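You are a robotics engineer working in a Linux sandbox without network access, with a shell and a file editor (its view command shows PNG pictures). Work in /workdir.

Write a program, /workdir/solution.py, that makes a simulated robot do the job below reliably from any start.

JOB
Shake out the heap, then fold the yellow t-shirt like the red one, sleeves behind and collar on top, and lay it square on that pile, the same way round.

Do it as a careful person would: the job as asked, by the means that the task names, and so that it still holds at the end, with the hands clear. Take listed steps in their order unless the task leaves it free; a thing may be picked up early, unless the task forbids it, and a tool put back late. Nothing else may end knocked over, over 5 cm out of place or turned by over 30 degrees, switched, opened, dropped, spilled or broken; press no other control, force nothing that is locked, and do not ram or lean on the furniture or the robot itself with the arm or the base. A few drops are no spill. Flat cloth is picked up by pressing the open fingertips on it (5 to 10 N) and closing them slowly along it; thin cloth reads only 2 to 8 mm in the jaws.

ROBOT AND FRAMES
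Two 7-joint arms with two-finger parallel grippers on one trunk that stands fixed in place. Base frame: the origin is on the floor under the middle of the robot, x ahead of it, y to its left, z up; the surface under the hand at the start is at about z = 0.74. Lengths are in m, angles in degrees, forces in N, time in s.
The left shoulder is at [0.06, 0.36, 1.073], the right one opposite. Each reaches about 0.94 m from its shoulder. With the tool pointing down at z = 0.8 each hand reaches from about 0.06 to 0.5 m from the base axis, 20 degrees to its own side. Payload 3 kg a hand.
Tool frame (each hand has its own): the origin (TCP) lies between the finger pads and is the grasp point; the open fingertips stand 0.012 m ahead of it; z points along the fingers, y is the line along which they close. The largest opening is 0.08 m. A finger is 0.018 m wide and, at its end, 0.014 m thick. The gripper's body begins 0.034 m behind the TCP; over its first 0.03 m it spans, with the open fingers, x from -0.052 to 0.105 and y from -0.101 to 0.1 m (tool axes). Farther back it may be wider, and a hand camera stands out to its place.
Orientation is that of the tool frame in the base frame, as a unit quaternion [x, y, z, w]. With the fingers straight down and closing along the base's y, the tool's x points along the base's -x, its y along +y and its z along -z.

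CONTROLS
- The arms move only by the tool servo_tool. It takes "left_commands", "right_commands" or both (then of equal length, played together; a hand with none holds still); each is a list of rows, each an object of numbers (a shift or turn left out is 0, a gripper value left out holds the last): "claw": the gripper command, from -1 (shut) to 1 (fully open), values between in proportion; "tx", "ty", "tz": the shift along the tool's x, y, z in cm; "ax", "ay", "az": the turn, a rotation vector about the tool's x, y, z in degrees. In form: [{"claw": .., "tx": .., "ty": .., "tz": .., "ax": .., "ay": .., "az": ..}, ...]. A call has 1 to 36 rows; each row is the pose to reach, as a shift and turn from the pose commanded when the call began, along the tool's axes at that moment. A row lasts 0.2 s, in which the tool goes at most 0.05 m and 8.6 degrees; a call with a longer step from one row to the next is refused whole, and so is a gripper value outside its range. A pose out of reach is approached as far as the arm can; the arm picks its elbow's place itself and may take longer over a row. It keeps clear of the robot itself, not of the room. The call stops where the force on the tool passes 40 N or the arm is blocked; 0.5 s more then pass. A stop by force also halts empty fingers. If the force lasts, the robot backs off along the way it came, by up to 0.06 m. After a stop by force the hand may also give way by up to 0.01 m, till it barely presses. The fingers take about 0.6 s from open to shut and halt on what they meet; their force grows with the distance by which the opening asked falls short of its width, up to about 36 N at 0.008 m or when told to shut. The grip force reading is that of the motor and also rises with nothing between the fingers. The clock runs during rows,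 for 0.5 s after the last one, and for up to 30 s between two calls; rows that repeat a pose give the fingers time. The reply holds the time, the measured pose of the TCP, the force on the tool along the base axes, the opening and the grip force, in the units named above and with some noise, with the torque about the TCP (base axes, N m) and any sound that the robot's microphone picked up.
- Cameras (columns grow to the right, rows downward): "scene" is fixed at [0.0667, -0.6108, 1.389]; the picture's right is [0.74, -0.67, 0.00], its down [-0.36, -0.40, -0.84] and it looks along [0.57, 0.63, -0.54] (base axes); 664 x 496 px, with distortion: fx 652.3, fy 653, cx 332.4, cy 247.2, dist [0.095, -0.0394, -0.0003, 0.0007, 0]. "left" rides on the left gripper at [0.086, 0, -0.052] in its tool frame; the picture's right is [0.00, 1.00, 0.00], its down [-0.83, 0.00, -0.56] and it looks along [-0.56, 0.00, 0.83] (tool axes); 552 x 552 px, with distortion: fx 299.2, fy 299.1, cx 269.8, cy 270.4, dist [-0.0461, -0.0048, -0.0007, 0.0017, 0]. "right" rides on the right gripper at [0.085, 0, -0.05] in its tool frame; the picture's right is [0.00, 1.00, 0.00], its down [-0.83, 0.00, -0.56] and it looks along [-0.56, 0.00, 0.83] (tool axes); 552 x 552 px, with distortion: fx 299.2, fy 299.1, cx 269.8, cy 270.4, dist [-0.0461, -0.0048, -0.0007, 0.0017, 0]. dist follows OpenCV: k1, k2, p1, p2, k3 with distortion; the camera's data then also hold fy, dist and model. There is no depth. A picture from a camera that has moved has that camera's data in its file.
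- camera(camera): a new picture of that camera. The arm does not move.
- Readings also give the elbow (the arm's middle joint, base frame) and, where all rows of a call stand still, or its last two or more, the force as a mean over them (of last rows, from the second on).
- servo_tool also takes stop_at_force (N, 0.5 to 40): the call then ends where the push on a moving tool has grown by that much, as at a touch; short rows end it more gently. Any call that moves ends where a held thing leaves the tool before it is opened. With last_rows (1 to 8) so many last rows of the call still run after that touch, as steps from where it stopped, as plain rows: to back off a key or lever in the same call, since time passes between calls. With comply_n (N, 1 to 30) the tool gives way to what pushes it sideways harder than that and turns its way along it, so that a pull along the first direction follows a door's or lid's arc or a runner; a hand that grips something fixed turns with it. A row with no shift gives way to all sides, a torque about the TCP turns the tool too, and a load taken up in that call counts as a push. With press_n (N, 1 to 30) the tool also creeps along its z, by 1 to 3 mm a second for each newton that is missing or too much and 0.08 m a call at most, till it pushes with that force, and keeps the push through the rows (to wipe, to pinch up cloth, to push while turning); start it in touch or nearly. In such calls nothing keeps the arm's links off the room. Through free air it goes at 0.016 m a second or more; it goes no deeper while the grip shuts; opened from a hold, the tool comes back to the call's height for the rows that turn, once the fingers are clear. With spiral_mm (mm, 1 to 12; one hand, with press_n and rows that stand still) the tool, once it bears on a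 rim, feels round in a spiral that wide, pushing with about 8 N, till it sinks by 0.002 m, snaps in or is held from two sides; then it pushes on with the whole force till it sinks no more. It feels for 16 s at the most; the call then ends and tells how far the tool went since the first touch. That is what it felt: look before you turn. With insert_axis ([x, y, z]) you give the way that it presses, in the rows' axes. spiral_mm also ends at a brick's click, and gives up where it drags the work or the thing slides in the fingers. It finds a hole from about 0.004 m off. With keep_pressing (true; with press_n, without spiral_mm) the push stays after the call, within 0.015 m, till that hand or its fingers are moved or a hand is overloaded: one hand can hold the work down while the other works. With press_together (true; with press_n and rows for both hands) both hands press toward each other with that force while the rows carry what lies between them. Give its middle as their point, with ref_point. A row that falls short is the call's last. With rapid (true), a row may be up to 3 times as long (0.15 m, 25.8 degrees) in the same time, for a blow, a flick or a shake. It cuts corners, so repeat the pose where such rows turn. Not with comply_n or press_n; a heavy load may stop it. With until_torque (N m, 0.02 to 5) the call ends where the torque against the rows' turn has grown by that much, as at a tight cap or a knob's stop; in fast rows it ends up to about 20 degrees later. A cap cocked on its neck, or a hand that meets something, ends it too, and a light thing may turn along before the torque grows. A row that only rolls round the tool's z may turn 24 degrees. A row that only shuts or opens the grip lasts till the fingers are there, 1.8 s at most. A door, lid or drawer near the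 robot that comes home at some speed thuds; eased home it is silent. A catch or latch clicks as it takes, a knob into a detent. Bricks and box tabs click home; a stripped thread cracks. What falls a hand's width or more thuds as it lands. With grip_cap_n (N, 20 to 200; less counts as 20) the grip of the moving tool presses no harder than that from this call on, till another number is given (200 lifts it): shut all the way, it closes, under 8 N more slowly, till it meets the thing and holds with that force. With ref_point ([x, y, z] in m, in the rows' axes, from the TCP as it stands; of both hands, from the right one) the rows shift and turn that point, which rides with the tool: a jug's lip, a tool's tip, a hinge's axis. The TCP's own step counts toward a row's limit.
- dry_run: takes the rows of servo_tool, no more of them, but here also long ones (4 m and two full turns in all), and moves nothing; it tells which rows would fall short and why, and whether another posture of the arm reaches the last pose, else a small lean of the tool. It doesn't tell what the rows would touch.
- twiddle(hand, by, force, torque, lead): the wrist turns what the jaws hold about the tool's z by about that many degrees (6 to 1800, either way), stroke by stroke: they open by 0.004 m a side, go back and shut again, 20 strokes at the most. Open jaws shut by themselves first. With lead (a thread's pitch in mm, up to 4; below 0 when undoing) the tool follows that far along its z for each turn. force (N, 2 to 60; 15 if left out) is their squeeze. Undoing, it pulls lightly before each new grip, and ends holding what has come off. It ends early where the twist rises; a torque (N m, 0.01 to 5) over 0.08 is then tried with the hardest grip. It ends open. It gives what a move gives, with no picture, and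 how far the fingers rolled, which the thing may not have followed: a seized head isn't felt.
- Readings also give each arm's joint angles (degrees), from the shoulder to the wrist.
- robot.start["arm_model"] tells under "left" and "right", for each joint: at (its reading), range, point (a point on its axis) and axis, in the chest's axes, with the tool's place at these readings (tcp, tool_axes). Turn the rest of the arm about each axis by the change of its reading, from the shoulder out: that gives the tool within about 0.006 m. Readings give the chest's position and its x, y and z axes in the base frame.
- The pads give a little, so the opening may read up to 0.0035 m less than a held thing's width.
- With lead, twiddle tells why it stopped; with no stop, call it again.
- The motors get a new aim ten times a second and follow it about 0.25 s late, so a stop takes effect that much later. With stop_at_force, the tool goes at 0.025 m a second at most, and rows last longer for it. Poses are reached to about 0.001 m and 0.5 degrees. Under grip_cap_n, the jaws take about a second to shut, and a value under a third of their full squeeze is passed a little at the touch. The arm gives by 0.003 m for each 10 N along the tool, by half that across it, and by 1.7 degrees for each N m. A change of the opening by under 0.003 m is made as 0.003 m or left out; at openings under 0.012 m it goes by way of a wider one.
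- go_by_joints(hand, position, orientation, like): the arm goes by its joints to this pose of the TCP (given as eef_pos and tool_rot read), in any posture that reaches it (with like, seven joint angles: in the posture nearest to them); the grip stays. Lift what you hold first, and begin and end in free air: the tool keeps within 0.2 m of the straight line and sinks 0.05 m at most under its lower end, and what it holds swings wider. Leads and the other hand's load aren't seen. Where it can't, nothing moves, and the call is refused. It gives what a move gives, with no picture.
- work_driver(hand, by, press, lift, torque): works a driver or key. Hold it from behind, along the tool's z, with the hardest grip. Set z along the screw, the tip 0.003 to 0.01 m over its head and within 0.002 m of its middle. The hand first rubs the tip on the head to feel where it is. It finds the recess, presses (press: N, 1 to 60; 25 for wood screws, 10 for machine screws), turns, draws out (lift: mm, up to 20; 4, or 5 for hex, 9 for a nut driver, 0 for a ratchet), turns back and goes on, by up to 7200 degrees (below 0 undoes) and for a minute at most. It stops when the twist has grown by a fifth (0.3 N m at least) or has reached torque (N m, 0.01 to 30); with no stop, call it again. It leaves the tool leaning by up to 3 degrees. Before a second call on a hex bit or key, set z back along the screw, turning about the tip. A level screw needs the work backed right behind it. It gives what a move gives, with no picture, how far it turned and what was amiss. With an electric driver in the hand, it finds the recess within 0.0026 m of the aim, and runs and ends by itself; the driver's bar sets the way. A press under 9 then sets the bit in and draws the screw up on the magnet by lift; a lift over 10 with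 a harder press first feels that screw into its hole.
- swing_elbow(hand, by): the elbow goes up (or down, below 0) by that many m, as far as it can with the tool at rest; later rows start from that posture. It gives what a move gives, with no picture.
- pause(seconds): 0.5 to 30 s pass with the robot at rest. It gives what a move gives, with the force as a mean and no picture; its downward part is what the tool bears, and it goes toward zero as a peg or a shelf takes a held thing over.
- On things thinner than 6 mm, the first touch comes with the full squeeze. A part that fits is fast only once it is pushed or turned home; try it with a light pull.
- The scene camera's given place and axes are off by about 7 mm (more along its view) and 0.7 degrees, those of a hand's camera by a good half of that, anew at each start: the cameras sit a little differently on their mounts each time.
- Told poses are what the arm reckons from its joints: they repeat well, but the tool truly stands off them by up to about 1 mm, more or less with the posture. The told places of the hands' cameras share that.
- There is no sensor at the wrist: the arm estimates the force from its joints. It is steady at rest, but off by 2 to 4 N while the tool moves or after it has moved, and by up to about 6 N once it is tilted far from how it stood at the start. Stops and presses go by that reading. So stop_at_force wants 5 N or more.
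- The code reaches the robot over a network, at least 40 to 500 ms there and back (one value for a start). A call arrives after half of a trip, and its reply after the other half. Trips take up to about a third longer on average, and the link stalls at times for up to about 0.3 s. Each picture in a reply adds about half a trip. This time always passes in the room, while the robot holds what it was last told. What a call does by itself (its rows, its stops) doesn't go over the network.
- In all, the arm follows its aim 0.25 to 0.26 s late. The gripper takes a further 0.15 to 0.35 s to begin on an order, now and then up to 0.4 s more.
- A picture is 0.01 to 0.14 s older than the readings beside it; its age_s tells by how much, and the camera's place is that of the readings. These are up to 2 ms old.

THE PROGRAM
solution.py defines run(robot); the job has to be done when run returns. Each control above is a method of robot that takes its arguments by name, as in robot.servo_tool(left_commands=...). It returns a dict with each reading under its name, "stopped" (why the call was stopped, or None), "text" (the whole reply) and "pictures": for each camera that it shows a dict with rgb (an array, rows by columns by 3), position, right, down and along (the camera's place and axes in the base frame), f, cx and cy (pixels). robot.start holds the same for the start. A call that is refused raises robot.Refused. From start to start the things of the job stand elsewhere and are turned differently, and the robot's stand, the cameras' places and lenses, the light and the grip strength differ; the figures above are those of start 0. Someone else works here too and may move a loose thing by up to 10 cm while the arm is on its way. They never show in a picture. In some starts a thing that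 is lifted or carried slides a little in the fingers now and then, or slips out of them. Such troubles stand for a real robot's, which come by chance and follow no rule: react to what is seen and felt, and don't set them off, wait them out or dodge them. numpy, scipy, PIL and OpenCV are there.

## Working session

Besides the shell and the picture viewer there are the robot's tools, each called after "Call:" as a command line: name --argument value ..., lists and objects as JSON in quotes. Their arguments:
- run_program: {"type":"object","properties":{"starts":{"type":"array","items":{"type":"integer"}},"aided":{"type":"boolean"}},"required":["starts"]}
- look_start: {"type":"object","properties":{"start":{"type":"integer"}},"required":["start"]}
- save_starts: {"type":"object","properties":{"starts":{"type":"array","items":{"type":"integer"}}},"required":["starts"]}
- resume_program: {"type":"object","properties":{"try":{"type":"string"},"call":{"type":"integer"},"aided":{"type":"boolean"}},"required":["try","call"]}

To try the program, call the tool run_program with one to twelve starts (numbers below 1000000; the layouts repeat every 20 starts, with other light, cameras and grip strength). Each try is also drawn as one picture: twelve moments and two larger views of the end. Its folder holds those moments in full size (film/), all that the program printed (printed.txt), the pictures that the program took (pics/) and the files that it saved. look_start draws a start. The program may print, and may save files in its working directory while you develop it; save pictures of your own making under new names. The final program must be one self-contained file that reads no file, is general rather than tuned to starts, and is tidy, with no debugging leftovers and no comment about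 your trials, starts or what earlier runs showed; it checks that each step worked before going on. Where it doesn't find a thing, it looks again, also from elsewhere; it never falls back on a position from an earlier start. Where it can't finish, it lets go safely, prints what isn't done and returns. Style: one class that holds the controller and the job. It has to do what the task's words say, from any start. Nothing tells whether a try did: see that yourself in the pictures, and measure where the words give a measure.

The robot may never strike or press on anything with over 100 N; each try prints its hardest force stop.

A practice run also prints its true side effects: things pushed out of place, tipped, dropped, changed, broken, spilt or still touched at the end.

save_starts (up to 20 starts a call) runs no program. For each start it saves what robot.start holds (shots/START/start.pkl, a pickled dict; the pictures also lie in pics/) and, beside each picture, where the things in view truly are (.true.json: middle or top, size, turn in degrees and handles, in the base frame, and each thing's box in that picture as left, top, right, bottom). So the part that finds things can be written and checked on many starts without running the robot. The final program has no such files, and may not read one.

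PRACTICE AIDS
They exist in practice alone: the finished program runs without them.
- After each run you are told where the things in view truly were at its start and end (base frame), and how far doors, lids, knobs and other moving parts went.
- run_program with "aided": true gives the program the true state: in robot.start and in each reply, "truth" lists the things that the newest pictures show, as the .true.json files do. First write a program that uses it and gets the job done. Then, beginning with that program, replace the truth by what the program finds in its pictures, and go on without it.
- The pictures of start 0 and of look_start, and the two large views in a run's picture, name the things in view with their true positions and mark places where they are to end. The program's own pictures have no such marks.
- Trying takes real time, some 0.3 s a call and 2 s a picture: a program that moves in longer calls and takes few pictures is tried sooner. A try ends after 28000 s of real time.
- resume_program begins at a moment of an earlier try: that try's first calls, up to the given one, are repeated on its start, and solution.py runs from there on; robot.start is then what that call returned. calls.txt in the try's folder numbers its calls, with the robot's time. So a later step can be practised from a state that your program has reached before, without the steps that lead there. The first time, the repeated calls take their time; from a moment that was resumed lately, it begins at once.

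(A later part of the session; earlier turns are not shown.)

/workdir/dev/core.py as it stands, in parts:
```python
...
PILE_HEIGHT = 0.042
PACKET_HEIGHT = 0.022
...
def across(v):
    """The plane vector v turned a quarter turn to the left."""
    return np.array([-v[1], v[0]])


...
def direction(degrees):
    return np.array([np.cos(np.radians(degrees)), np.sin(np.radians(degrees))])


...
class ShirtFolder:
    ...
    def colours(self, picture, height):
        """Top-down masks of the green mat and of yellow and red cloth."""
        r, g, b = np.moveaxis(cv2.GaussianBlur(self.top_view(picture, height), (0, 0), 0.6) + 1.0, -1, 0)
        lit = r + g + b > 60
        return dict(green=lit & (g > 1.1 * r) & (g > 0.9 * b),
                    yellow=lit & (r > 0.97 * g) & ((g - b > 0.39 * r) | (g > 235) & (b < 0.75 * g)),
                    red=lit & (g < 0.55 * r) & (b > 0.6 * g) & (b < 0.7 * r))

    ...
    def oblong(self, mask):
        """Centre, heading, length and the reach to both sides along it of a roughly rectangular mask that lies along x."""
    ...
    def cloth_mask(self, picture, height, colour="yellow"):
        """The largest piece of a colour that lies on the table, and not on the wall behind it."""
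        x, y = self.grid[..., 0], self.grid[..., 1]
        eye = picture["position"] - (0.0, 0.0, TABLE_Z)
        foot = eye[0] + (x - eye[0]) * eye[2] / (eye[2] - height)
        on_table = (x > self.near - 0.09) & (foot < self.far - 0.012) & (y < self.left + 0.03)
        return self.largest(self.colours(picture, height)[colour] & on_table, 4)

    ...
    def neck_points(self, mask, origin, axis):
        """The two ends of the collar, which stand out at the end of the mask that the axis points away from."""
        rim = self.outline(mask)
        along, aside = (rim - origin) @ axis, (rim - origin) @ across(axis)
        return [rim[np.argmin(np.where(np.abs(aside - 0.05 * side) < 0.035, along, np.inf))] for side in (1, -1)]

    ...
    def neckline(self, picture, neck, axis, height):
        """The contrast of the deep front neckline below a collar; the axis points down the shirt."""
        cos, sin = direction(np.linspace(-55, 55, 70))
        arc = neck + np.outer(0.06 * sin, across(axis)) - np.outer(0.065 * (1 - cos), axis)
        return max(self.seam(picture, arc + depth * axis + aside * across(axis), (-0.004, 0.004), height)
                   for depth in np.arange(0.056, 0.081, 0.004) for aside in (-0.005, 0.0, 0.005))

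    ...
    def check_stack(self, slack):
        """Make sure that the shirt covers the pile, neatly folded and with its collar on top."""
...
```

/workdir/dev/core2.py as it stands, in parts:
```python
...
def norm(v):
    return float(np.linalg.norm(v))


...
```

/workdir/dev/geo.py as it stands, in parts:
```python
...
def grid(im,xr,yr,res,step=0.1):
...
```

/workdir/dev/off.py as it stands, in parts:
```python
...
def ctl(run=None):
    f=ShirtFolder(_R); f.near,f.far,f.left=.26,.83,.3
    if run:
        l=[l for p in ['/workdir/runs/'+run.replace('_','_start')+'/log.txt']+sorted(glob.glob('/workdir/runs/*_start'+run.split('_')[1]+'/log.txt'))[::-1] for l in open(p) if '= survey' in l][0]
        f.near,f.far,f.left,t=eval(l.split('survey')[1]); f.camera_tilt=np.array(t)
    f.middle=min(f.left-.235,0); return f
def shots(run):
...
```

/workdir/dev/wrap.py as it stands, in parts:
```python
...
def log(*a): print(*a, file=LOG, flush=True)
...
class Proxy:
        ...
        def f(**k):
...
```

```bash
cd /workdir && cat dev/wrap.py dev/b.sh dev/off.py dev/fin.py; ls runs | tail -30
```

```text
import time, pickle, traceback, inspect
LOG = open('log.txt', 'w')
def log(*a): print(*a, file=LOG, flush=True)
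def short(v):
    if isinstance(v, dict): return '{' + ' '.join(f'{k}={short(x)}' for k, x in v.items() if k not in ('rgb', 'inward', 'index')) + '}' if 'rgb' not in v else 'pic'
    if isinstance(v, np.ndarray) and v.shape == (15, 2): return '|'.join(','.join(f'{x*1000:.0f}' for x in c[::2]) for c in v.T[::-1])
    if isinstance(v, np.ndarray): return 'mask' if v.size > 40 else str(np.round(v, 3).tolist()).replace(' ', '')
    if isinstance(v, (list, tuple)): return '[' + ','.join(map(short, v)) + ']'
    if isinstance(v, float): return f'{v:.3f}'
    return str(v)
LIMIT = 340
class Late(BaseException): pass
class Proxy:
    def __init__(s, r):
        s.r = r; s.start = r.start; s.Refused = r.Refused; s.t0 = time.time(); s.truth = r.start.get('truth'); s.n = 0; s.late = False; s.shots = []
    def shirt(s):
        for o in (s.truth or []):
            if 'yellow' in o['name']: return o
    def __getattr__(s, name):
        def f(**k):
            who = [fr.function for fr in inspect.stack(0)[1:12] if fr.function not in ('play', 'move', 'go', 'picture', 'carry', 'run', '<module>', '<genexpr>', 'traced', 'overview', 'do_job', 'finish', 'succeeds', '_run_code', '_run_module_as_main')][:3]
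            if s.late: raise Late()
            try: rep = getattr(s.r, name)(**k)
            except s.r.Refused as e: log('REFUSED', who, e); raise
            s.n += 1
            s.late = rep.get('time', 0) > LIMIT
            if rep.get('truth'): s.truth = rep['truth']
            if name == 'camera':
                c = k['camera']; o = s.shirt()
                s.shots.append(dict(n=s.n, cam=c, who=who, pic={a: b for a, b in rep['pictures'][c].items() if a != 'rgb'}, truth=s.truth))
                pickle.dump(s.shots, open('shots.pkl', 'wb'))
                log(s.n, 'CAM', len(s.shots), c, '/'.join(who), *([o['lies_open'], 'top', o['top_z'], o['own_corners'], o['neck']] if o else []))
            elif 'time' in rep:
                odd = [l[:200] for l in rep['text'].split('\n') if any(w in l for w in ('reach', 'sound', 'short', 'left the', 'thud'))]
                log(s.n, '/'.join(who), f"t={rep['time']} r={time.time()-s.t0:.0f}", *[f"{h[0].upper()}{np.round(rep[h+'_eef_pos'],3).tolist()} F{rep[h+'_contact_force']} g{rep[h+'_finger_gap']*1000:.1f} j{rep.get(h+'_joint angles',[0]*7)[0]:.0f},{rep.get(h+'_joint angles',[0]*7)[4]:.0f}".replace(', ', ',') for h in HANDS if name != 'servo_tool' or h + '_commands' in k], ('STOP ' + rep['stopped'][:130]) if rep['stopped'] else '', *odd)
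            return rep
        return f
def trace(name):
    g = getattr(ShirtFolder, name)
    def traced(self, *a, **k):
        try: r = g(self, *a, **k)
        except RuntimeError as e: log('  !', name, e); raise
        log('  =', name, short([x for x in a if isinstance(x, str)] or ''), short([self.near, self.far, self.left, self.camera_tilt] if name == 'survey' else r)) if name != 'has_moved' or r else 0; return r
    setattr(ShirtFolder, name, traced)
for _n in 'survey has_moved find_hem flat_shirt neckline spread pull_taut lay_flat fold_sides fold_across fetch_pile stack check_stack restore_pile uncover_pile check_shape'.split():
    if hasattr(ShirtFolder, _n): trace(_n)
def begin(robot):
    """Controller for a fresh or resumed try."""
    st = robot.start
    if 'arm_model' not in st:
        st['arm_model'] = {h: dict(point=[[0.06, 0.36 * SIDE[h], 0.0]]) for h in HANDS}
    st.setdefault('chest position', [0, 0, 1.073])
    px = Proxy(robot); f = ShirtFolder(px)
    for h in HANDS:
        f.read_attitude(h, [np.r_[f.place(h), -SIDE[h] * 60.0, 0, 0]])
    return px, f
def run(robot):
    px, f = begin(robot)
    try: f.do_job()
    except Late: print('dev time limit')
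def known(f, near, far, left, tilt=(0, 0, 0)):
    f.near, f.far, f.left, f.camera_tilt = near, far, left, np.array(tilt, float); f.middle = min(left - 0.235, 0.0); f.pile_size = (0.211, 0.17)
#!/bin/bash
cat /workdir/dev/core.py /workdir/dev/wrap.py - > /workdir/solution.py
"""Offline helpers: a controller without a robot and the pictures of a run."""
import sys,glob,pickle,numpy as np
from PIL import Image
sys.path.insert(0,'/workdir/dev')
from core import *
class _R: start=pickle.load(open('/workdir/shots/0/start.pkl','rb'))
def ctl(run=None):
    f=ShirtFolder(_R); f.near,f.far,f.left=.26,.83,.3
    if run:
        l=[l for p in ['/workdir/runs/'+run.replace('_','_start')+'/log.txt']+sorted(glob.glob('/workdir/runs/*_start'+run.split('_')[1]+'/log.txt'))[::-1] for l in open(p) if '= survey' in l][0]
        f.near,f.far,f.left,t=eval(l.split('survey')[1]); f.camera_tilt=np.array(t)
    f.middle=min(f.left-.235,0); return f
def shots(run):
    tilt=ctl(run).camera_tilt if run>='023' else 0; run='/workdir/runs/'+run.replace('_','_start')
    S=pickle.load(open(run+'/shots.pkl','rb')); F=[p for p in sorted(glob.glob(run+'/pics/*.png')) if '/000_' not in p]
    for s,p in zip(S,F):
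        s['file']=p; s['pic']={k:(np.array(v) if isinstance(v,list) else v) for k,v in s['pic'].items()}; s['pic']['rgb']=np.array(Image.open(p).convert('RGB'))
        if 'look' in s['who'] and 'survey' not in s['who']: s['pic']['position']=s['pic']['position']-tilt*(s['pic']['position'][2]-.74)
        s['shirt']=next((o for o in s['truth'] or [] if 'yellow' in o['name']),None)
    return S
"""fin.py run -> montage of the check_stack pictures, centred on the pile"""
import sys,glob; sys.path.insert(0,'/workdir/dev')
from off import *
who=sys.argv[2] if len(sys.argv)>2 else 'check_stack'; h=float(sys.argv[3]) if len(sys.argv)>3 else .06
T=[]
for d in sorted(glob.glob(f'/workdir/runs/{sys.argv[1]}_start*'),key=lambda d:int(d.split('start')[1])):
    k=d.split('start')[1]; f=ctl(f'{sys.argv[1]}_{k}')
    for s in [s for s in shots(f'{sys.argv[1]}_{k}') if who in s['who'] and s['cam']=='right' and 'look' in s['who']][-1:]:
        c=f.grid[f.cloth_mask(s['pic'],h)].mean(0)
        g=np.stack(np.meshgrid(c[0]+np.linspace(.16,-.16,400),c[1]+np.linspace(.14,-.14,350),indexing='ij'),-1)
        t=f.top_view(s['pic'],h,g).clip(0,255).astype('u1'); cv2.putText(t,k,(5,20),0,.7,(255,255,255),2); T.append(t)
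while len(T)%4: T.append(T[0]*0)
Image.fromarray(np.vstack([np.hstack(T[i:i+4]) for i in range(0,len(T),4)])).save('/workdir/pics/m.png')
020_start20
020_start21
020_start22
020_start23
020_start25
020_start27
020_start28
020_start30
020_start34
020_start35
020_start37
020_start39
021_start7
022_start21
022_start22
022_start27
023_start20
023_start21
023_start22
023_start23
023_start24
023_start25
023_start27
023_start28
023_start30
023_start34
023_start35
023_start37
024_start30
025_start28
```

```bash
cd /workdir && cat > dev/chk.py <<'EOF'
"""chk.py run -> check_stack measures on the check_stack pictures"""
import sys,glob; sys.path.insert(0,'/workdir/dev')
from off import *
for d in sorted(glob.glob(f'/workdir/runs/{sys.argv[1]}_start*'),key=lambda d:int(d.split('start')[1])):
    k=d.split('start')[1]; f=ctl(f'{sys.argv[1]}_{k}'); S=shots(f'{sys.argv[1]}_{k}')
    p=[s for s in S if 'see_pile' in s['who']][0]
    top=f.oblong(f.cloth_mask(p['pic'],PILE_HEIGHT,'red')); f.pile_size=(top['length'],float(np.median(top['limits'].sum(1))))
    for s in [s for s in S if 'check_stack' in s['who'] and s['cam']=='right']:
        pic=s['pic']; h=PILE_HEIGHT+PACKET_HEIGHT-.004
        mask=f.cloth_mask(pic,h); sh=f.oblong(mask); ex=sh['limits']-f.pile_size[1]/2
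        way=direction(sh['heading'])
        red=f.grid[f.colours(pic,PILE_HEIGHT)['red']]-sh['centre']
        beyond=(np.abs(red@np.c_[way,across(way)])-np.divide(f.pile_size,2)).max(1)
        b=np.sort(beyond[beyond<.1]); 
        neck=np.mean(f.neck_points(mask,sh['centre'],-way),axis=0)
        f.look=lambda *a,**k: pic; f.pile=(sh['centre'],0)
        try: f.check_stack(0); r='OK'
        except RuntimeError as e: r=str(e)
        print(k,s['n'],'pile %.3f %.3f'%f.pile_size,'len %.3f'%sh['length'],'wid+ %.3f'%np.median(ex.sum(1)),'bump %.3f'%(ex.max(0)-np.median(ex,axis=0)).max(),'ptp %.3f'%np.ptp(ex.sum(1)),'red %.3f'%(b[-26] if len(b)>26 else -1),'neck %.3f'%((neck-sh['centre'])@across(way)),'line %.3f'%f.neckline(pic,neck,-way,h+.004),r)
EOF
python dev/chk.py 023; python dev/fin.py 023
```

```text
20 98 pile 0.209 0.170 len 0.211 wid+ 0.018 bump 0.003 ptp 0.006 red -1.000 neck 0.001 line 0.053 OK
21 98 pile 0.213 0.172 len 0.227 wid+ 0.018 bump 0.003 ptp 0.010 red -1.000 neck 0.022 line 0.148 the collar does not show in the middle
22 111 pile 0.213 0.172 len 0.217 wid+ 0.036 bump 0.003 ptp 0.016 red -1.000 neck -0.007 line 0.118 the fold has not the size of the pile
23 101 pile 0.208 0.169 len 0.201 wid+ 0.034 bump 0.003 ptp 0.006 red 0.009 neck 0.002 line 0.116 the fold has not the size of the pile
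24 98 pile 0.208 0.169 len 0.201 wid+ 0.035 bump 0.001 ptp 0.002 red 0.009 neck -0.000 line 0.125 the fold has not the size of the pile
27 132 pile 0.210 0.171 len 0.211 wid+ 0.039 bump 0.002 ptp 0.008 red -1.000 neck 0.003 line 0.103 the fold has not the size of the pile
30 125 pile 0.213 0.173 len 0.219 wid+ 0.045 bump 0.002 ptp 0.006 red 0.011 neck 0.002 line 0.094 the fold has not the size of the pile
34 102 pile 0.211 0.172 len 0.212 wid+ 0.021 bump 0.002 ptp 0.004 red -1.000 neck -0.000 line 0.092 OK
35 127 pile 0.207 0.168 len 0.215 wid+ 0.022 bump 0.006 ptp 0.010 red 0.020 neck -0.010 line 0.110 the shirt does not lie square on the pile
37 98 pile 0.207 0.168 len 0.210 wid+ 0.009 bump 0.002 ptp 0.004 red -1.000 neck 0.006 line 0.113 OK
```

View /workdir/pics/m.png

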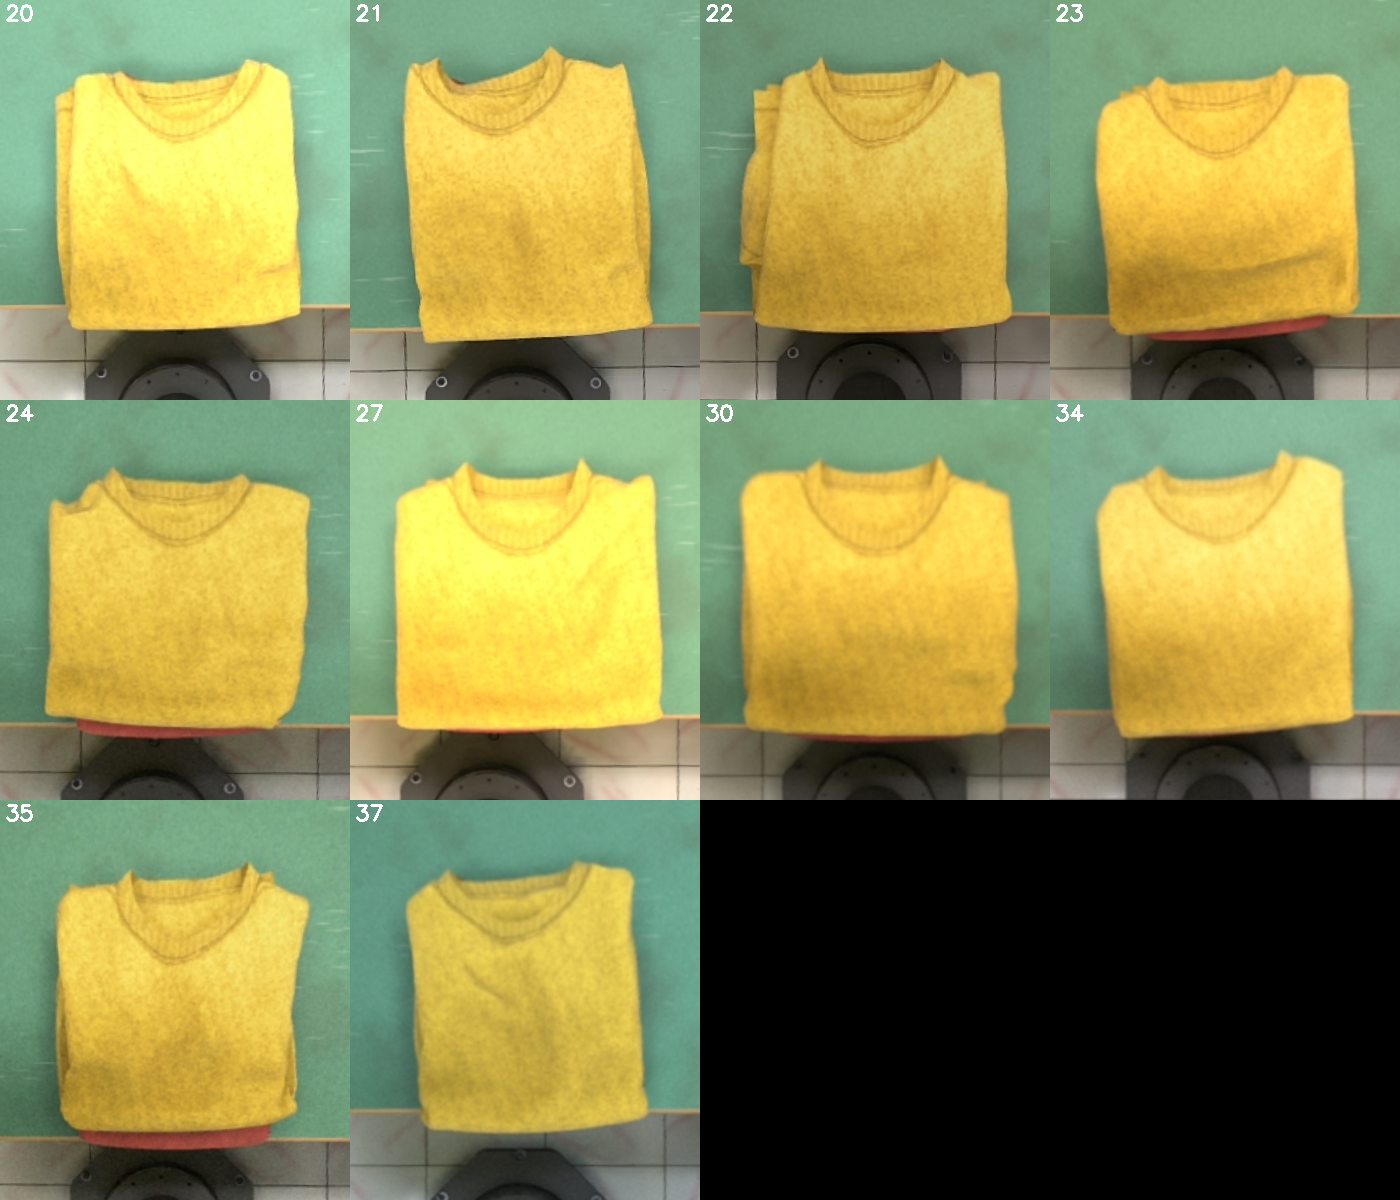

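```bash
cd /workdir && sed -i 's/^LIMIT = 340/LIMIT = 400/' dev/wrap.py && dev/b.sh </dev/null && cp dev/core.py dev/core3.py && python -c "import ast;ast.parse(open('solution.py').read())"
```

```text
(no output)
```

Call:
run_program --starts '[22,23,25,26,27,28,29,30,31,32,36,38]' --aided true

```text
start 22: the program ran to its end; ended at 400 s after 190 calls; force stops 1, the hardest at 40 N; side effects: none; picture: runs/026_start22/film.png
truly, at the start (base frame, m): yellow t-shirt middle [0.48, -0.081, 0.772], its own corners (two of the hem, then the upper outer ends) [[0.401, -0.086, 0.741], [0.473, -0.076, 0.741], [0.529, -0.179, 0.741], [0.425, -0.004, 0.741]], the middle of its top edge [0.564, -0.103, 0.745], 20% lying open; folded red t-shirt middle [0.439, -0.422, 0.771], turned -76.0 degrees; folded blue t-shirt middle [0.449, -0.409, 0.75], turned -78.0 degrees
truly, at the end (base frame, m): yellow t-shirt middle [0.474, -0.006, 0.744], its own corners (two of the hem, then the upper outer ends) [[0.699, 0.159, 0.746], [0.701, -0.157, 0.749], [0.358, -0.218, 0.747], [0.342, 0.21, 0.748]], the middle of its top edge [0.28, -0.012, 0.742], 94% lying open; light switch rocker middle [0.834, 0.15, 1.193], turned to 7.0 degrees (shut -7.0, open 7.0); green washing tub middle [0.728, -0.49, 0.782], turned -89.0 degrees
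truly, parts that move: light switch rocker turns from -7 (shut) to 7 (open) degrees: 7 at the start, 7 to 7 on the way, 7 at the end
Trouble: the shirt does not lie square on the pile
dev time limit

start 23: the program ran to its end; ended at 401 s after 174 calls; force stops 0; side effects: none; picture: runs/026_start23/film.png
truly, at the start (base frame, m): yellow t-shirt middle [0.48, -0.131, 0.772], its own corners (two of the hem, then the upper outer ends) [[0.401, -0.135, 0.741], [0.473, -0.126, 0.741], [0.53, -0.229, 0.741], [0.425, -0.054, 0.741]], the middle of its top edge [0.564, -0.152, 0.745], 20% lying open; light switch rocker middle [0.833, 0.1, 1.193], turned to 7.0 degrees (shut -7.0, open 7.0); folded red t-shirt middle [0.417, -0.557, 0.771], turned -100.0 degrees; folded blue t-shirt middle [0.426, -0.559, 0.75], turned -103.0 degrees; green washing tub middle [0.727, -0.562, 0.782], turned -89.0 degrees
truly, at the end (base frame, m): yellow t-shirt middle [0.381, 0.038, 0.75], its own corners (two of the hem, then the upper outer ends) [[0.395, -0.203, 0.742], [0.472, -0.114, 0.751], [0.371, 0.131, 0.755], [0.498, 0.035, 0.748]], the middle of its top edge [0.385, 0.167, 0.778], 46% lying open; folded blue t-shirt middle [0.431, -0.56, 0.75], turned -102.0 degrees; light switch rocker middle [0.833, 0.1, 1.193], turned to 7.0 degrees (shut -7.0, open 7.0); green washing tub middle [0.727, -0.562, 0.782], turned -89.0 degrees
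truly, parts that move: light switch rocker turns from -7 (shut) to 7 (open) degrees: 7 at the start, 7 to 7 on the way, 7 at the end
Trouble: the shirt does not lie square on the pile
dev time limit

start 25: the program ran to its end; ended at 401 s after 188 calls; force stops 0; side effects: child tee is still touched; picture: runs/026_start25/film.png
truly, at the start (base frame, m): yellow t-shirt middle [0.474, -0.149, 0.772], its own corners (two of the hem, then the upper outer ends) [[0.553, -0.144, 0.741], [0.481, -0.154, 0.741], [0.425, -0.051, 0.741], [0.529, -0.226, 0.741]], the middle of its top edge [0.39, -0.127, 0.745], 20% lying open; folded red t-shirt middle [0.433, -0.584, 0.771], turned -68.0 degrees; folded blue t-shirt middle [0.441, -0.576, 0.75], turned -70.0 degrees
truly, at the end (base frame, m): yellow t-shirt middle [0.404, -0.037, 0.754], its own corners (two of the hem, then the upper outer ends) [[0.602, 0.131, 0.75], [0.326, 0.203, 0.763], [0.385, -0.112, 0.758], [0.484, -0.169, 0.742]], the middle of its top edge [0.324, -0.132, 0.788], 54% lying open
Trouble: the shirt does not lie square on the pile
dev time limit

start 26: the program ran to its end; ended at 403 s after 199 calls; force stops 1, the hardest at 40 N; side effects: child tee is still touched; picture: runs/026_start26/film.png
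truly, at the start (base frame, m): yellow t-shirt middle [0.48, -0.131, 0.772], its own corners (two of the hem, then the upper outer ends) [[0.401, -0.135, 0.741], [0.473, -0.126, 0.741], [0.53, -0.229, 0.741], [0.425, -0.054, 0.741]], the middle of its top edge [0.564, -0.152, 0.745], 20% lying open; folded red t-shirt middle [0.422, -0.449, 0.771], turned -87.0 degrees; folded blue t-shirt middle [0.433, -0.444, 0.75], turned -90.0 degrees
truly, at the end (base frame, m): yellow t-shirt middle [0.404, -0.029, 0.749], its own corners (two of the hem, then the upper outer ends) [[0.596, -0.186, 0.743], [0.611, 0.115, 0.747], [0.327, 0.242, 0.767], [0.325, -0.284, 0.767]], the middle of its top edge [0.378, -0.028, 0.749], 70% lying open; folded red t-shirt middle [0.424, -0.444, 0.771], turned -89.0 degrees; folded blue t-shirt middle [0.434, -0.444, 0.75], turned -89.0 degrees
Trouble: the shirt does not lie square on the pile
dev time limit

start 27: the program ran to its end; ended at 401 s after 182 calls; force stops 0; side effects: none; picture: runs/026_start27/film.png
truly, at the start (base frame, m): yellow t-shirt middle [0.524, -0.249, 0.772], its own corners (two of the hem, then the upper outer ends) [[0.603, -0.244, 0.741], [0.531, -0.254, 0.741], [0.475, -0.151, 0.741], [0.579, -0.326, 0.741]], the middle of its top edge [0.44, -0.227, 0.745], 20% lying open; folded red t-shirt middle [0.472, -0.563, 0.771], turned -98.0 degrees; folded blue t-shirt middle [0.482, -0.567, 0.75], turned -100.0 degrees
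truly, at the end (base frame, m): yellow t-shirt middle [0.454, -0.032, 0.747], its own corners (two of the hem, then the upper outer ends) [[0.396, -0.281, 0.742], [0.612, -0.227, 0.744], [0.6, 0.092, 0.745], [0.489, 0.028, 0.759]], the middle of its top edge [0.364, 0.121, 0.742], 64% lying open
Trouble: the shirt does not lie square on the pile
dev time limit

start 28: the program ran to its end; ended at 401 s after 179 calls; force stops 0; side effects: none; picture: runs/026_start28/film.png
truly, at the start (base frame, m): yellow t-shirt middle [0.474, -0.199, 0.772], its own corners (two of the hem, then the upper outer ends) [[0.553, -0.194, 0.741], [0.481, -0.204, 0.741], [0.425, -0.101, 0.741], [0.529, -0.276, 0.741]], the middle of its top edge [0.39, -0.177, 0.745], 20% lying open; folded red t-shirt middle [0.414, -0.604, 0.771], turned -79.0 degrees; folded blue t-shirt middle [0.425, -0.592, 0.75], turned -82.0 degrees
truly, at the end (base frame, m): yellow t-shirt middle [0.432, -0.053, 0.75], its own corners (two of the hem, then the upper outer ends) [[0.612, -0.105, 0.742], [0.5, -0.161, 0.742], [0.491, -0.147, 0.767], [0.435, 0.138, 0.741]], the middle of its top edge [0.388, 0.063, 0.773], 59% lying open; green washing tub middle [0.722, -0.561, 0.782], turned -89.0 degrees
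Trouble: the folded shirt cannot be picked up
dev time limit

start 29: the program ran to its end; ended at 401 s after 183 calls; force stops 0; side effects: none; picture: runs/026_start29/film.png
truly, at the start (base frame, m): yellow t-shirt middle [0.48, -0.131, 0.772], its own corners (two of the hem, then the upper outer ends) [[0.401, -0.135, 0.741], [0.473, -0.126, 0.741], [0.53, -0.229, 0.741], [0.425, -0.054, 0.741]], the middle of its top edge [0.564, -0.152, 0.745], 20% lying open; light switch rocker middle [0.833, 0.1, 1.193], turned to 7.0 degrees (shut -7.0, open 7.0); folded red t-shirt middle [0.424, -0.566, 0.771], turned -82.0 degrees; folded blue t-shirt middle [0.436, -0.556, 0.75], turned -85.0 degrees; green washing tub middle [0.716, -0.537, 0.782], turned -92.0 degrees
truly, at the end (base frame, m): yellow t-shirt middle [0.409, -0.049, 0.749], its own corners (two of the hem, then the upper outer ends) [[0.576, 0.15, 0.742], [0.34, 0.172, 0.747], [0.405, -0.134, 0.753], [0.538, -0.182, 0.746]], the middle of its top edge [0.29, -0.19, 0.742], 64% lying open; folded red t-shirt middle [0.429, -0.558, 0.771], turned -85.0 degrees; green washing tub middle [0.716, -0.537, 0.782], turned -92.0 degrees; light switch rocker middle [0.833, 0.1, 1.193], turned to 7.0 degrees (shut -7.0, open 7.0)
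truly, parts that move: light switch rocker turns from -7 (shut) to 7 (open) degrees: 7 at the start, 7 to 7 on the way, 7 at the end
Trouble: the collar does not show in the middle
dev time limit

start 30: the program ran to its end; ended at 400 s after 192 calls; force stops 0; side effects: none; picture: runs/026_start30/film.png
truly, at the start (base frame, m): yellow t-shirt middle [0.474, -0.099, 0.772], its own corners (two of the hem, then the upper outer ends) [[0.553, -0.094, 0.741], [0.481, -0.104, 0.741], [0.425, -0.001, 0.741], [0.529, -0.176, 0.741]], the middle of its top edge [0.39, -0.077, 0.745], 20% lying open; folded red t-shirt middle [0.432, -0.51, 0.771], turned -79.0 degrees; folded blue t-shirt middle [0.443, -0.498, 0.75], turned -81.0 degrees
truly, at the end (base frame, m): yellow t-shirt middle [0.378, 0.078, 0.752], its own corners (two of the hem, then the upper outer ends) [[0.478, -0.079, 0.741], [0.299, -0.149, 0.752], [0.358, 0.08, 0.747], [0.481, 0.205, 0.741]], the middle of its top edge [0.345, 0.172, 0.753], 50% lying open; folded blue t-shirt middle [0.456, -0.492, 0.75], turned -81.0 degrees
Trouble: the shirt does not lie square on the pile
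dev time limit

start 31: the program ran to its end; ended at 335 s after 150 calls; force stops 0; side effects: none; picture: runs/026_start31/film.png
truly, at the start (base frame, m): yellow t-shirt middle [0.474, -0.149, 0.772], its own corners (two of the hem, then the upper outer ends) [[0.553, -0.144, 0.741], [0.481, -0.154, 0.741], [0.425, -0.051, 0.741], [0.529, -0.226, 0.741]], the middle of its top edge [0.39, -0.127, 0.745], 20% lying open; folded red t-shirt middle [0.428, -0.581, 0.771], turned -76.0 degrees; folded blue t-shirt middle [0.438, -0.569, 0.75], turned -79.0 degrees
truly, at the end (base frame, m): yellow t-shirt middle [0.416, -0.583, 0.793], its own corners (two of the hem, then the upper outer ends) [[0.494, -0.535, 0.796], [0.507, -0.588, 0.796], [0.455, -0.593, 0.794], [0.446, -0.618, 0.807]], the middle of its top edge [0.521, -0.552, 0.787], 28% lying open; folded red t-shirt middle [0.421, -0.576, 0.771], turned -78.0 degrees; folded blue t-shirt middle [0.43, -0.571, 0.75], turned -78.0 degrees
Done: the yellow t-shirt lies folded on the pile.

start 32: the program ran to its end; ended at 402 s after 196 calls; force stops 0; side effects: none; picture: runs/026_start32/film.png
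truly, at the start (base frame, m): yellow t-shirt middle [0.474, -0.149, 0.772], its own corners (two of the hem, then the upper outer ends) [[0.553, -0.144, 0.741], [0.481, -0.154, 0.741], [0.425, -0.051, 0.741], [0.529, -0.226, 0.741]], the middle of its top edge [0.39, -0.127, 0.745], 20% lying open; folded red t-shirt middle [0.448, -0.468, 0.771], turned -93.0 degrees; folded blue t-shirt middle [0.458, -0.468, 0.75], turned -96.0 degrees; green washing tub middle [0.726, -0.511, 0.782], turned -88.0 degrees
truly, at the end (base frame, m): yellow t-shirt middle [0.413, -0.031, 0.75], its own corners (two of the hem, then the upper outer ends) [[0.379, 0.195, 0.742], [0.471, 0.156, 0.753], [0.528, -0.095, 0.751], [0.423, -0.096, 0.75]], the middle of its top edge [0.317, -0.218, 0.753], 63% lying open; folded red t-shirt middle [0.453, -0.46, 0.771], turned -97.0 degrees; folded blue t-shirt middle [0.462, -0.468, 0.75], turned -96.0 degrees; green washing tub middle [0.726, -0.511, 0.782], turned -88.0 degrees; light switch rocker middle [0.833, 0.1, 1.193], turned to 7.0 degrees (shut -7.0, open 7.0)
truly, parts that move: light switch rocker turns from -7 (shut) to 7 (open) degrees: 7 at the start, 7 to 7 on the way, 7 at the end
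Trouble: the shirt does not lie square on the pile
dev time limit

start 36: the program ran to its end; ended at 400 s after 208 calls; force stops 0; side effects: tee pile was pushed out of place; picture: runs/026_start36/film.png
truly, at the start (base frame, m): yellow t-shirt middle [0.524, -0.149, 0.772], its own corners (two of the hem, then the upper outer ends) [[0.603, -0.144, 0.741], [0.531, -0.154, 0.741], [0.475, -0.051, 0.741], [0.579, -0.226, 0.741]], the middle of its top edge [0.44, -0.127, 0.745], 20% lying open; folded red t-shirt middle [0.453, -0.527, 0.771], turned -89.0 degrees; folded blue t-shirt middle [0.463, -0.523, 0.75], turned -91.0 degrees
truly, at the end (base frame, m): yellow t-shirt middle [0.663, -0.001, 0.755], its own corners (two of the hem, then the upper outer ends) [[0.721, 0.012, 0.757], [0.758, -0.027, 0.752], [0.669, 0.001, 0.751], [0.659, 0.021, 0.745]], the middle of its top edge [0.767, -0.011, 0.743], 27% lying open; folded red t-shirt middle [0.405, 0.012, 0.771], turned -93.0 degrees; folded blue t-shirt middle [0.412, 0.011, 0.75], turned -93.0 degrees
Trouble: the fold is not square
dev time limit

start 38: the program ran to its end; ended at 402 s after 179 calls; force stops 0; side effects: child tee is still touched; picture: runs/026_start38/film.png
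truly, at the start (base frame, m): yellow t-shirt middle [0.474, -0.149, 0.772], its own corners (two of the hem, then the upper outer ends) [[0.553, -0.144, 0.741], [0.481, -0.154, 0.741], [0.425, -0.051, 0.741], [0.529, -0.226, 0.741]], the middle of its top edge [0.39, -0.127, 0.745], 20% lying open; folded red t-shirt middle [0.422, -0.563, 0.771], turned -87.0 degrees; folded blue t-shirt middle [0.433, -0.557, 0.75], turned -90.0 degrees; green washing tub middle [0.72, -0.531, 0.782], turned -90.0 degrees
truly, at the end (base frame, m): yellow t-shirt middle [0.462, 0.026, 1.081], its own corners (two of the hem, then the upper outer ends) [[0.473, 0.122, 0.97], [0.443, 0.086, 0.895], [0.471, -0.115, 1.055], [0.448, 0.039, 1.041]], the middle of its top edge [0.485, -0.088, 1.098], 15% lying open
Trouble: the shirt does not lie square on the pile
dev time limit
```

```bash
cd /workdir; python dev/chk.py 026; python dev/fin.py 026
```

```text
22 105 pile 0.213 0.172 len 0.218 wid+ 0.018 bump 0.005 ptp 0.012 red 0.016 neck 0.014 line 0.121 OK
23 107 pile 0.208 0.168 len 0.208 wid+ 0.024 bump 0.003 ptp 0.008 red 0.019 neck 0.000 line 0.102 the shirt does not lie square on the pile
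25 135 pile 0.210 0.169 len 0.209 wid+ 0.003 bump 0.007 ptp 0.018 red 0.028 neck -0.001 line 0.088 the shirt does not lie square on the pile
26 105 pile 0.206 0.167 len 0.215 wid+ 0.012 bump 0.005 ptp 0.012 red 0.020 neck 0.009 line 0.090 the shirt does not lie square on the pile
27 133 pile 0.210 0.171 len 0.220 wid+ 0.017 bump 0.004 ptp 0.014 red 0.031 neck -0.001 line 0.109 the shirt does not lie square on the pile
29 107 pile 0.210 0.170 len 0.208 wid+ 0.014 bump 0.007 ptp 0.016 red 0.014 neck -0.022 line 0.024 the collar does not show in the middle
30 133 pile 0.214 0.174 len 0.214 wid+ 0.014 bump 0.001 ptp 0.008 red 0.021 neck -0.011 line 0.065 the shirt does not lie square on the pile
31 135 pile 0.209 0.170 len 0.209 wid+ 0.022 bump 0.002 ptp 0.008 red 0.009 neck 0.010 line 0.113 OK
31 149 pile 0.209 0.170 len 0.211 wid+ 0.023 bump 0.002 ptp 0.006 red -1.000 neck 0.009 line 0.106 OK
32 140 pile 0.210 0.170 len 0.218 wid+ 0.025 bump 0.003 ptp 0.004 red 0.019 neck 0.023 line 0.048 the shirt does not lie square on the pile
38 135 pile 0.211 0.171 len 0.216 wid+ 0.019 bump 0.002 ptp 0.010 red 0.020 neck -0.011 line 0.038 the shirt does not lie square on the pile
```

View /workdir/pics/m.png

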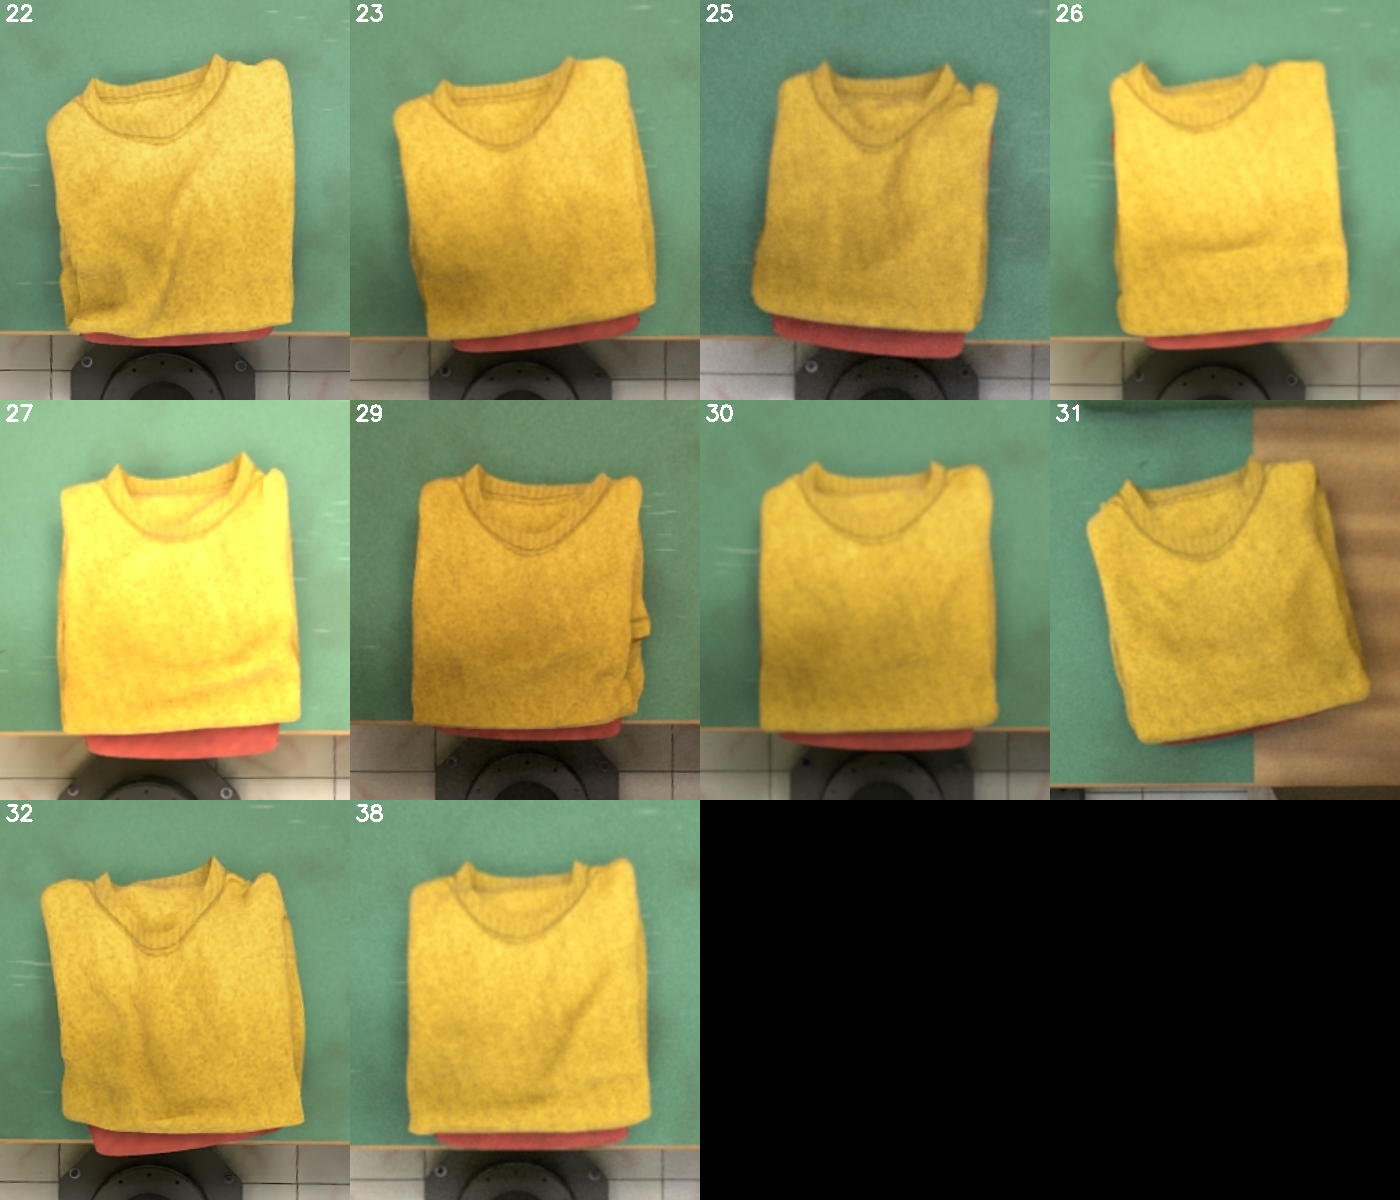

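```bash
cd /workdir && sed -n '/def stack/,/def check_stack/p' dev/core2.py; cat > dev/stk.py <<'EOF'
"""stk.py run -> how the stacking went, by the truth"""
import sys,glob,re; sys.path.insert(0,'/workdir/dev')
from off import *
for d in sorted(glob.glob(f'/workdir/runs/{sys.argv[1]}_start*'),key=lambda d:int(d.split('start')[1])):
    k=d.split('start')[1]; f=ctl(f'{sys.argv[1]}_{k}'); S=shots(f'{sys.argv[1]}_{k}')
    A=[s for s in S if 'stack' in s['who'] and 'look' in s['who']]; B=[s for s in S if 'check_stack' in s['who']]
    if not A or not B: continue
    b=B[0]; a=[s for s in A if s['n']<b['n']][-1]
    def tr(s,nm): 
        o=[o for o in s['truth'] if nm in o['name']]
        return np.round(o[0].get('middle',o[0].get('centre')),3) if o else None
    pile=f.oblong(f.cloth_mask(a['pic'],PILE_HEIGHT,'red')); pk=f.oblong(f.cloth_mask(a['pic'],.015))
    h=PILE_HEIGHT+PACKET_HEIGHT-.004; top=f.oblong(f.cloth_mask(b['pic'],h))
    red=f.grid[f.colours(b['pic'],PILE_HEIGHT)['red']]; red=red[np.linalg.norm(red-top['centre'],axis=1)<.2]
    way=direction(pile['heading'])
    L=[l for l in open(d+'/log.txt') if re.match(r'\d+ stack',l) and int(l.split()[0])<b['n']][-1]
    hand=np.mean([eval(x) for x in re.findall(r'[LR](\[[^\]]*\])',L)],0)
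    r=lambda p: 1000*((p[:2]-pile['centre'])@way)
    print(k,'pile seen',pile['centre'].round(3),'len %.3f'%pile['length'],'red true',tr(a,'red'),tr(b,'red'),'| packet len %.3f -> %.3f'%(pk['length'],top['length']),'hand %.0f'%r(hand),'fold end %.0f'%(r(top['centre'])-500*top['length']),'far end %.0f'%(r(top['centre'])+500*top['length']),'red end %.0f'%(np.sort([r(p) for p in red])[10] if len(red)>10 else 0), 'aside %.0f'%(1000*(top['centre']-pile['centre'])@across(way)),'turn %.1f'%(top['heading']-pile['heading']))
EOF
python dev/stk.py 023; python dev/stk.py 026
```

```text
    def stack(self):
        """Take the folded shirt by the corners of its fold and draw it onto the pile."""
        for _ in range(3):
            picture, mask = self.see_shirt(0.015)
            packet = self.oblong(mask)
            axis = direction(packet["heading"])
            fold = packet["centre"] - packet["length"] / 2 * axis
            grips = {h: self.edge_grip(fold + SIDE[h] * 0.072 * across(axis), axis, 0.028, 0.036,
                                       packet["heading"] - SIDE[h] * 90.0, (0.0, -SIDE[h] * 8.0)) for h in HANDS}
            if self.pinch(grips, mask, 0.036, 0.012):
                break
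        else:
            raise RuntimeError("the folded shirt cannot be picked up")
        pile = self.oblong(self.cloth_mask(picture, PILE_HEIGHT, "red"))
        way = direction(pile["heading"])
        end = pile["centre"] - (packet["length"] / 2 - 0.014) * way
        half = norm(self.place("left") - self.place("right")) / 2 + 0.002
        self.go({h: [dict(at=self.place(h) + [0.0, 0.0, 0.05]), dict(at=self.place(h) + [-0.02, 0.0, 0.085])]
                 + [dict(at=self.over(end + ahead * way + SIDE[h] * half * across(way), PILE_HEIGHT + height),
                         yaw=pile["heading"] - SIDE[h] * 90.0, lean=grips[h]["lean"])
                    for ahead, height in ((0.10, 0.065), (0.042, 0.05), (0.0, 0.026))] for h in HANDS}, step=0.03)
        self.let_go(HANDS, opening=0.04)
        self.stacked = True
        return pile

    def check_stack(self, pile, slack):
20 pile seen [ 0.406 -0.001] len 0.212 red true None [ 0.404 -0.003  0.771] | packet len 0.222 -> 0.211 hand -99 fold end -112 far end 100 red end 0 aside 3 turn 2.4
21 pile seen [ 0.425 -0.029] len 0.213 red true None [ 0.421 -0.028  0.771] | packet len 0.235 -> 0.227 hand -106 fold end -114 far end 113 red end 0 aside -0 turn -0.2
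22 pile seen [0.36  0.007] len 0.213 red true None [0.358 0.007 0.771] | packet len 0.221 -> 0.217 hand -99 fold end -112 far end 104 red end 0 aside -7 turn 1.0
23 pile seen [ 0.358 -0.009] len 0.211 red true None [ 0.354 -0.01   0.771] | packet len 0.210 -> 0.201 hand -91 fold end -100 far end 101 red end -114 aside -1 turn -0.7
24 pile seen [ 0.416 -0.026] len 0.210 red true None [ 0.413 -0.028  0.771] | packet len 0.203 -> 0.201 hand -90 fold end -99 far end 102 red end -112 aside -7 turn -2.4
27 pile seen [ 0.414 -0.073] len 0.214 red true None [ 0.411 -0.077  0.771] | packet len 0.220 -> 0.211 hand -97 fold end -107 far end 104 red end 0 aside -3 turn -1.5
30 pile seen [ 0.363 -0.001] len 0.215 red true None [ 0.36  -0.004  0.771] | packet len 0.210 -> 0.219 hand -92 fold end -105 far end 114 red end -113 aside -4 turn 0.6
34 pile seen [ 0.361 -0.015] len 0.215 red true None [ 0.354 -0.016  0.771] | packet len 0.226 -> 0.212 hand -102 fold end -111 far end 101 red end 0 aside -0 turn -0.5
35 pile seen [ 0.368 -0.019] len 0.208 red true None [ 0.365 -0.021  0.771] | packet len 0.198 -> 0.215 hand -86 fold end -95 far end 120 red end -112 aside -3 turn -2.1
37 pile seen [ 0.457 -0.009] len 0.210 red true None [ 0.457 -0.01   0.771] | packet len 0.218 -> 0.210 hand -97 fold end -108 far end 102 red end 0 aside -2 turn -0.1
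22 pile seen [ 0.373 -0.015] len 0.215 red true None [ 0.364 -0.014  0.771] | packet len 0.230 -> 0.218 hand -95 fold end -106 far end 112 red end -120 aside -2 turn 0.5
23 pile seen [ 0.371 -0.022] len 0.213 red true None [ 0.366 -0.023  0.771] | packet len 0.225 -> 0.208 hand -91 fold end -95 far end 113 red end -115 aside 3 turn 1.2
25 pile seen [0.383 0.021] len 0.213 red true None [0.364 0.021 0.771] | packet len 0.219 -> 0.209 hand -93 fold end -100 far end 109 red end -129 aside 4 turn 1.3
26 pile seen [ 0.37  -0.022] len 0.214 red true None [ 0.368 -0.024  0.771] | packet len 0.234 -> 0.215 hand -92 fold end -95 far end 120 red end -111 aside -4 turn -3.1
27 pile seen [ 0.418 -0.069] len 0.212 red true None [ 0.402 -0.072  0.771] | packet len 0.231 -> 0.220 hand -92 fold end -100 far end 120 red end -127 aside 2 turn -0.8
29 pile seen [ 0.362 -0.   ] len 0.212 red true None [0.358 0.    0.771] | packet len 0.214 -> 0.208 hand -92 fold end -100 far end 108 red end -115 aside -0 turn 0.1
30 pile seen [0.371 0.008] len 0.214 red true None [0.357 0.006 0.771] | packet len 0.225 -> 0.214 hand -95 fold end -105 far end 108 red end -127 aside 1 turn 1.1
31 pile seen [0.371 0.004] len 0.212 red true None [0.37  0.002 0.771] | packet len 0.219 -> 0.209 hand -94 fold end -100 far end 110 red end -109 aside -2 turn -0.7
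32 pile seen [ 0.373 -0.041] len 0.215 red true None [ 0.367 -0.043  0.771] | packet len 0.218 -> 0.218 hand -93 fold end -101 far end 117 red end -115 aside -6 turn -3.6
38 pile seen [ 0.381 -0.017] len 0.212 red true None [ 0.374 -0.017  0.771] | packet len 0.230 -> 0.216 hand -93 fold end -100 far end 116 red end -119 aside 1 turn -0.4
```

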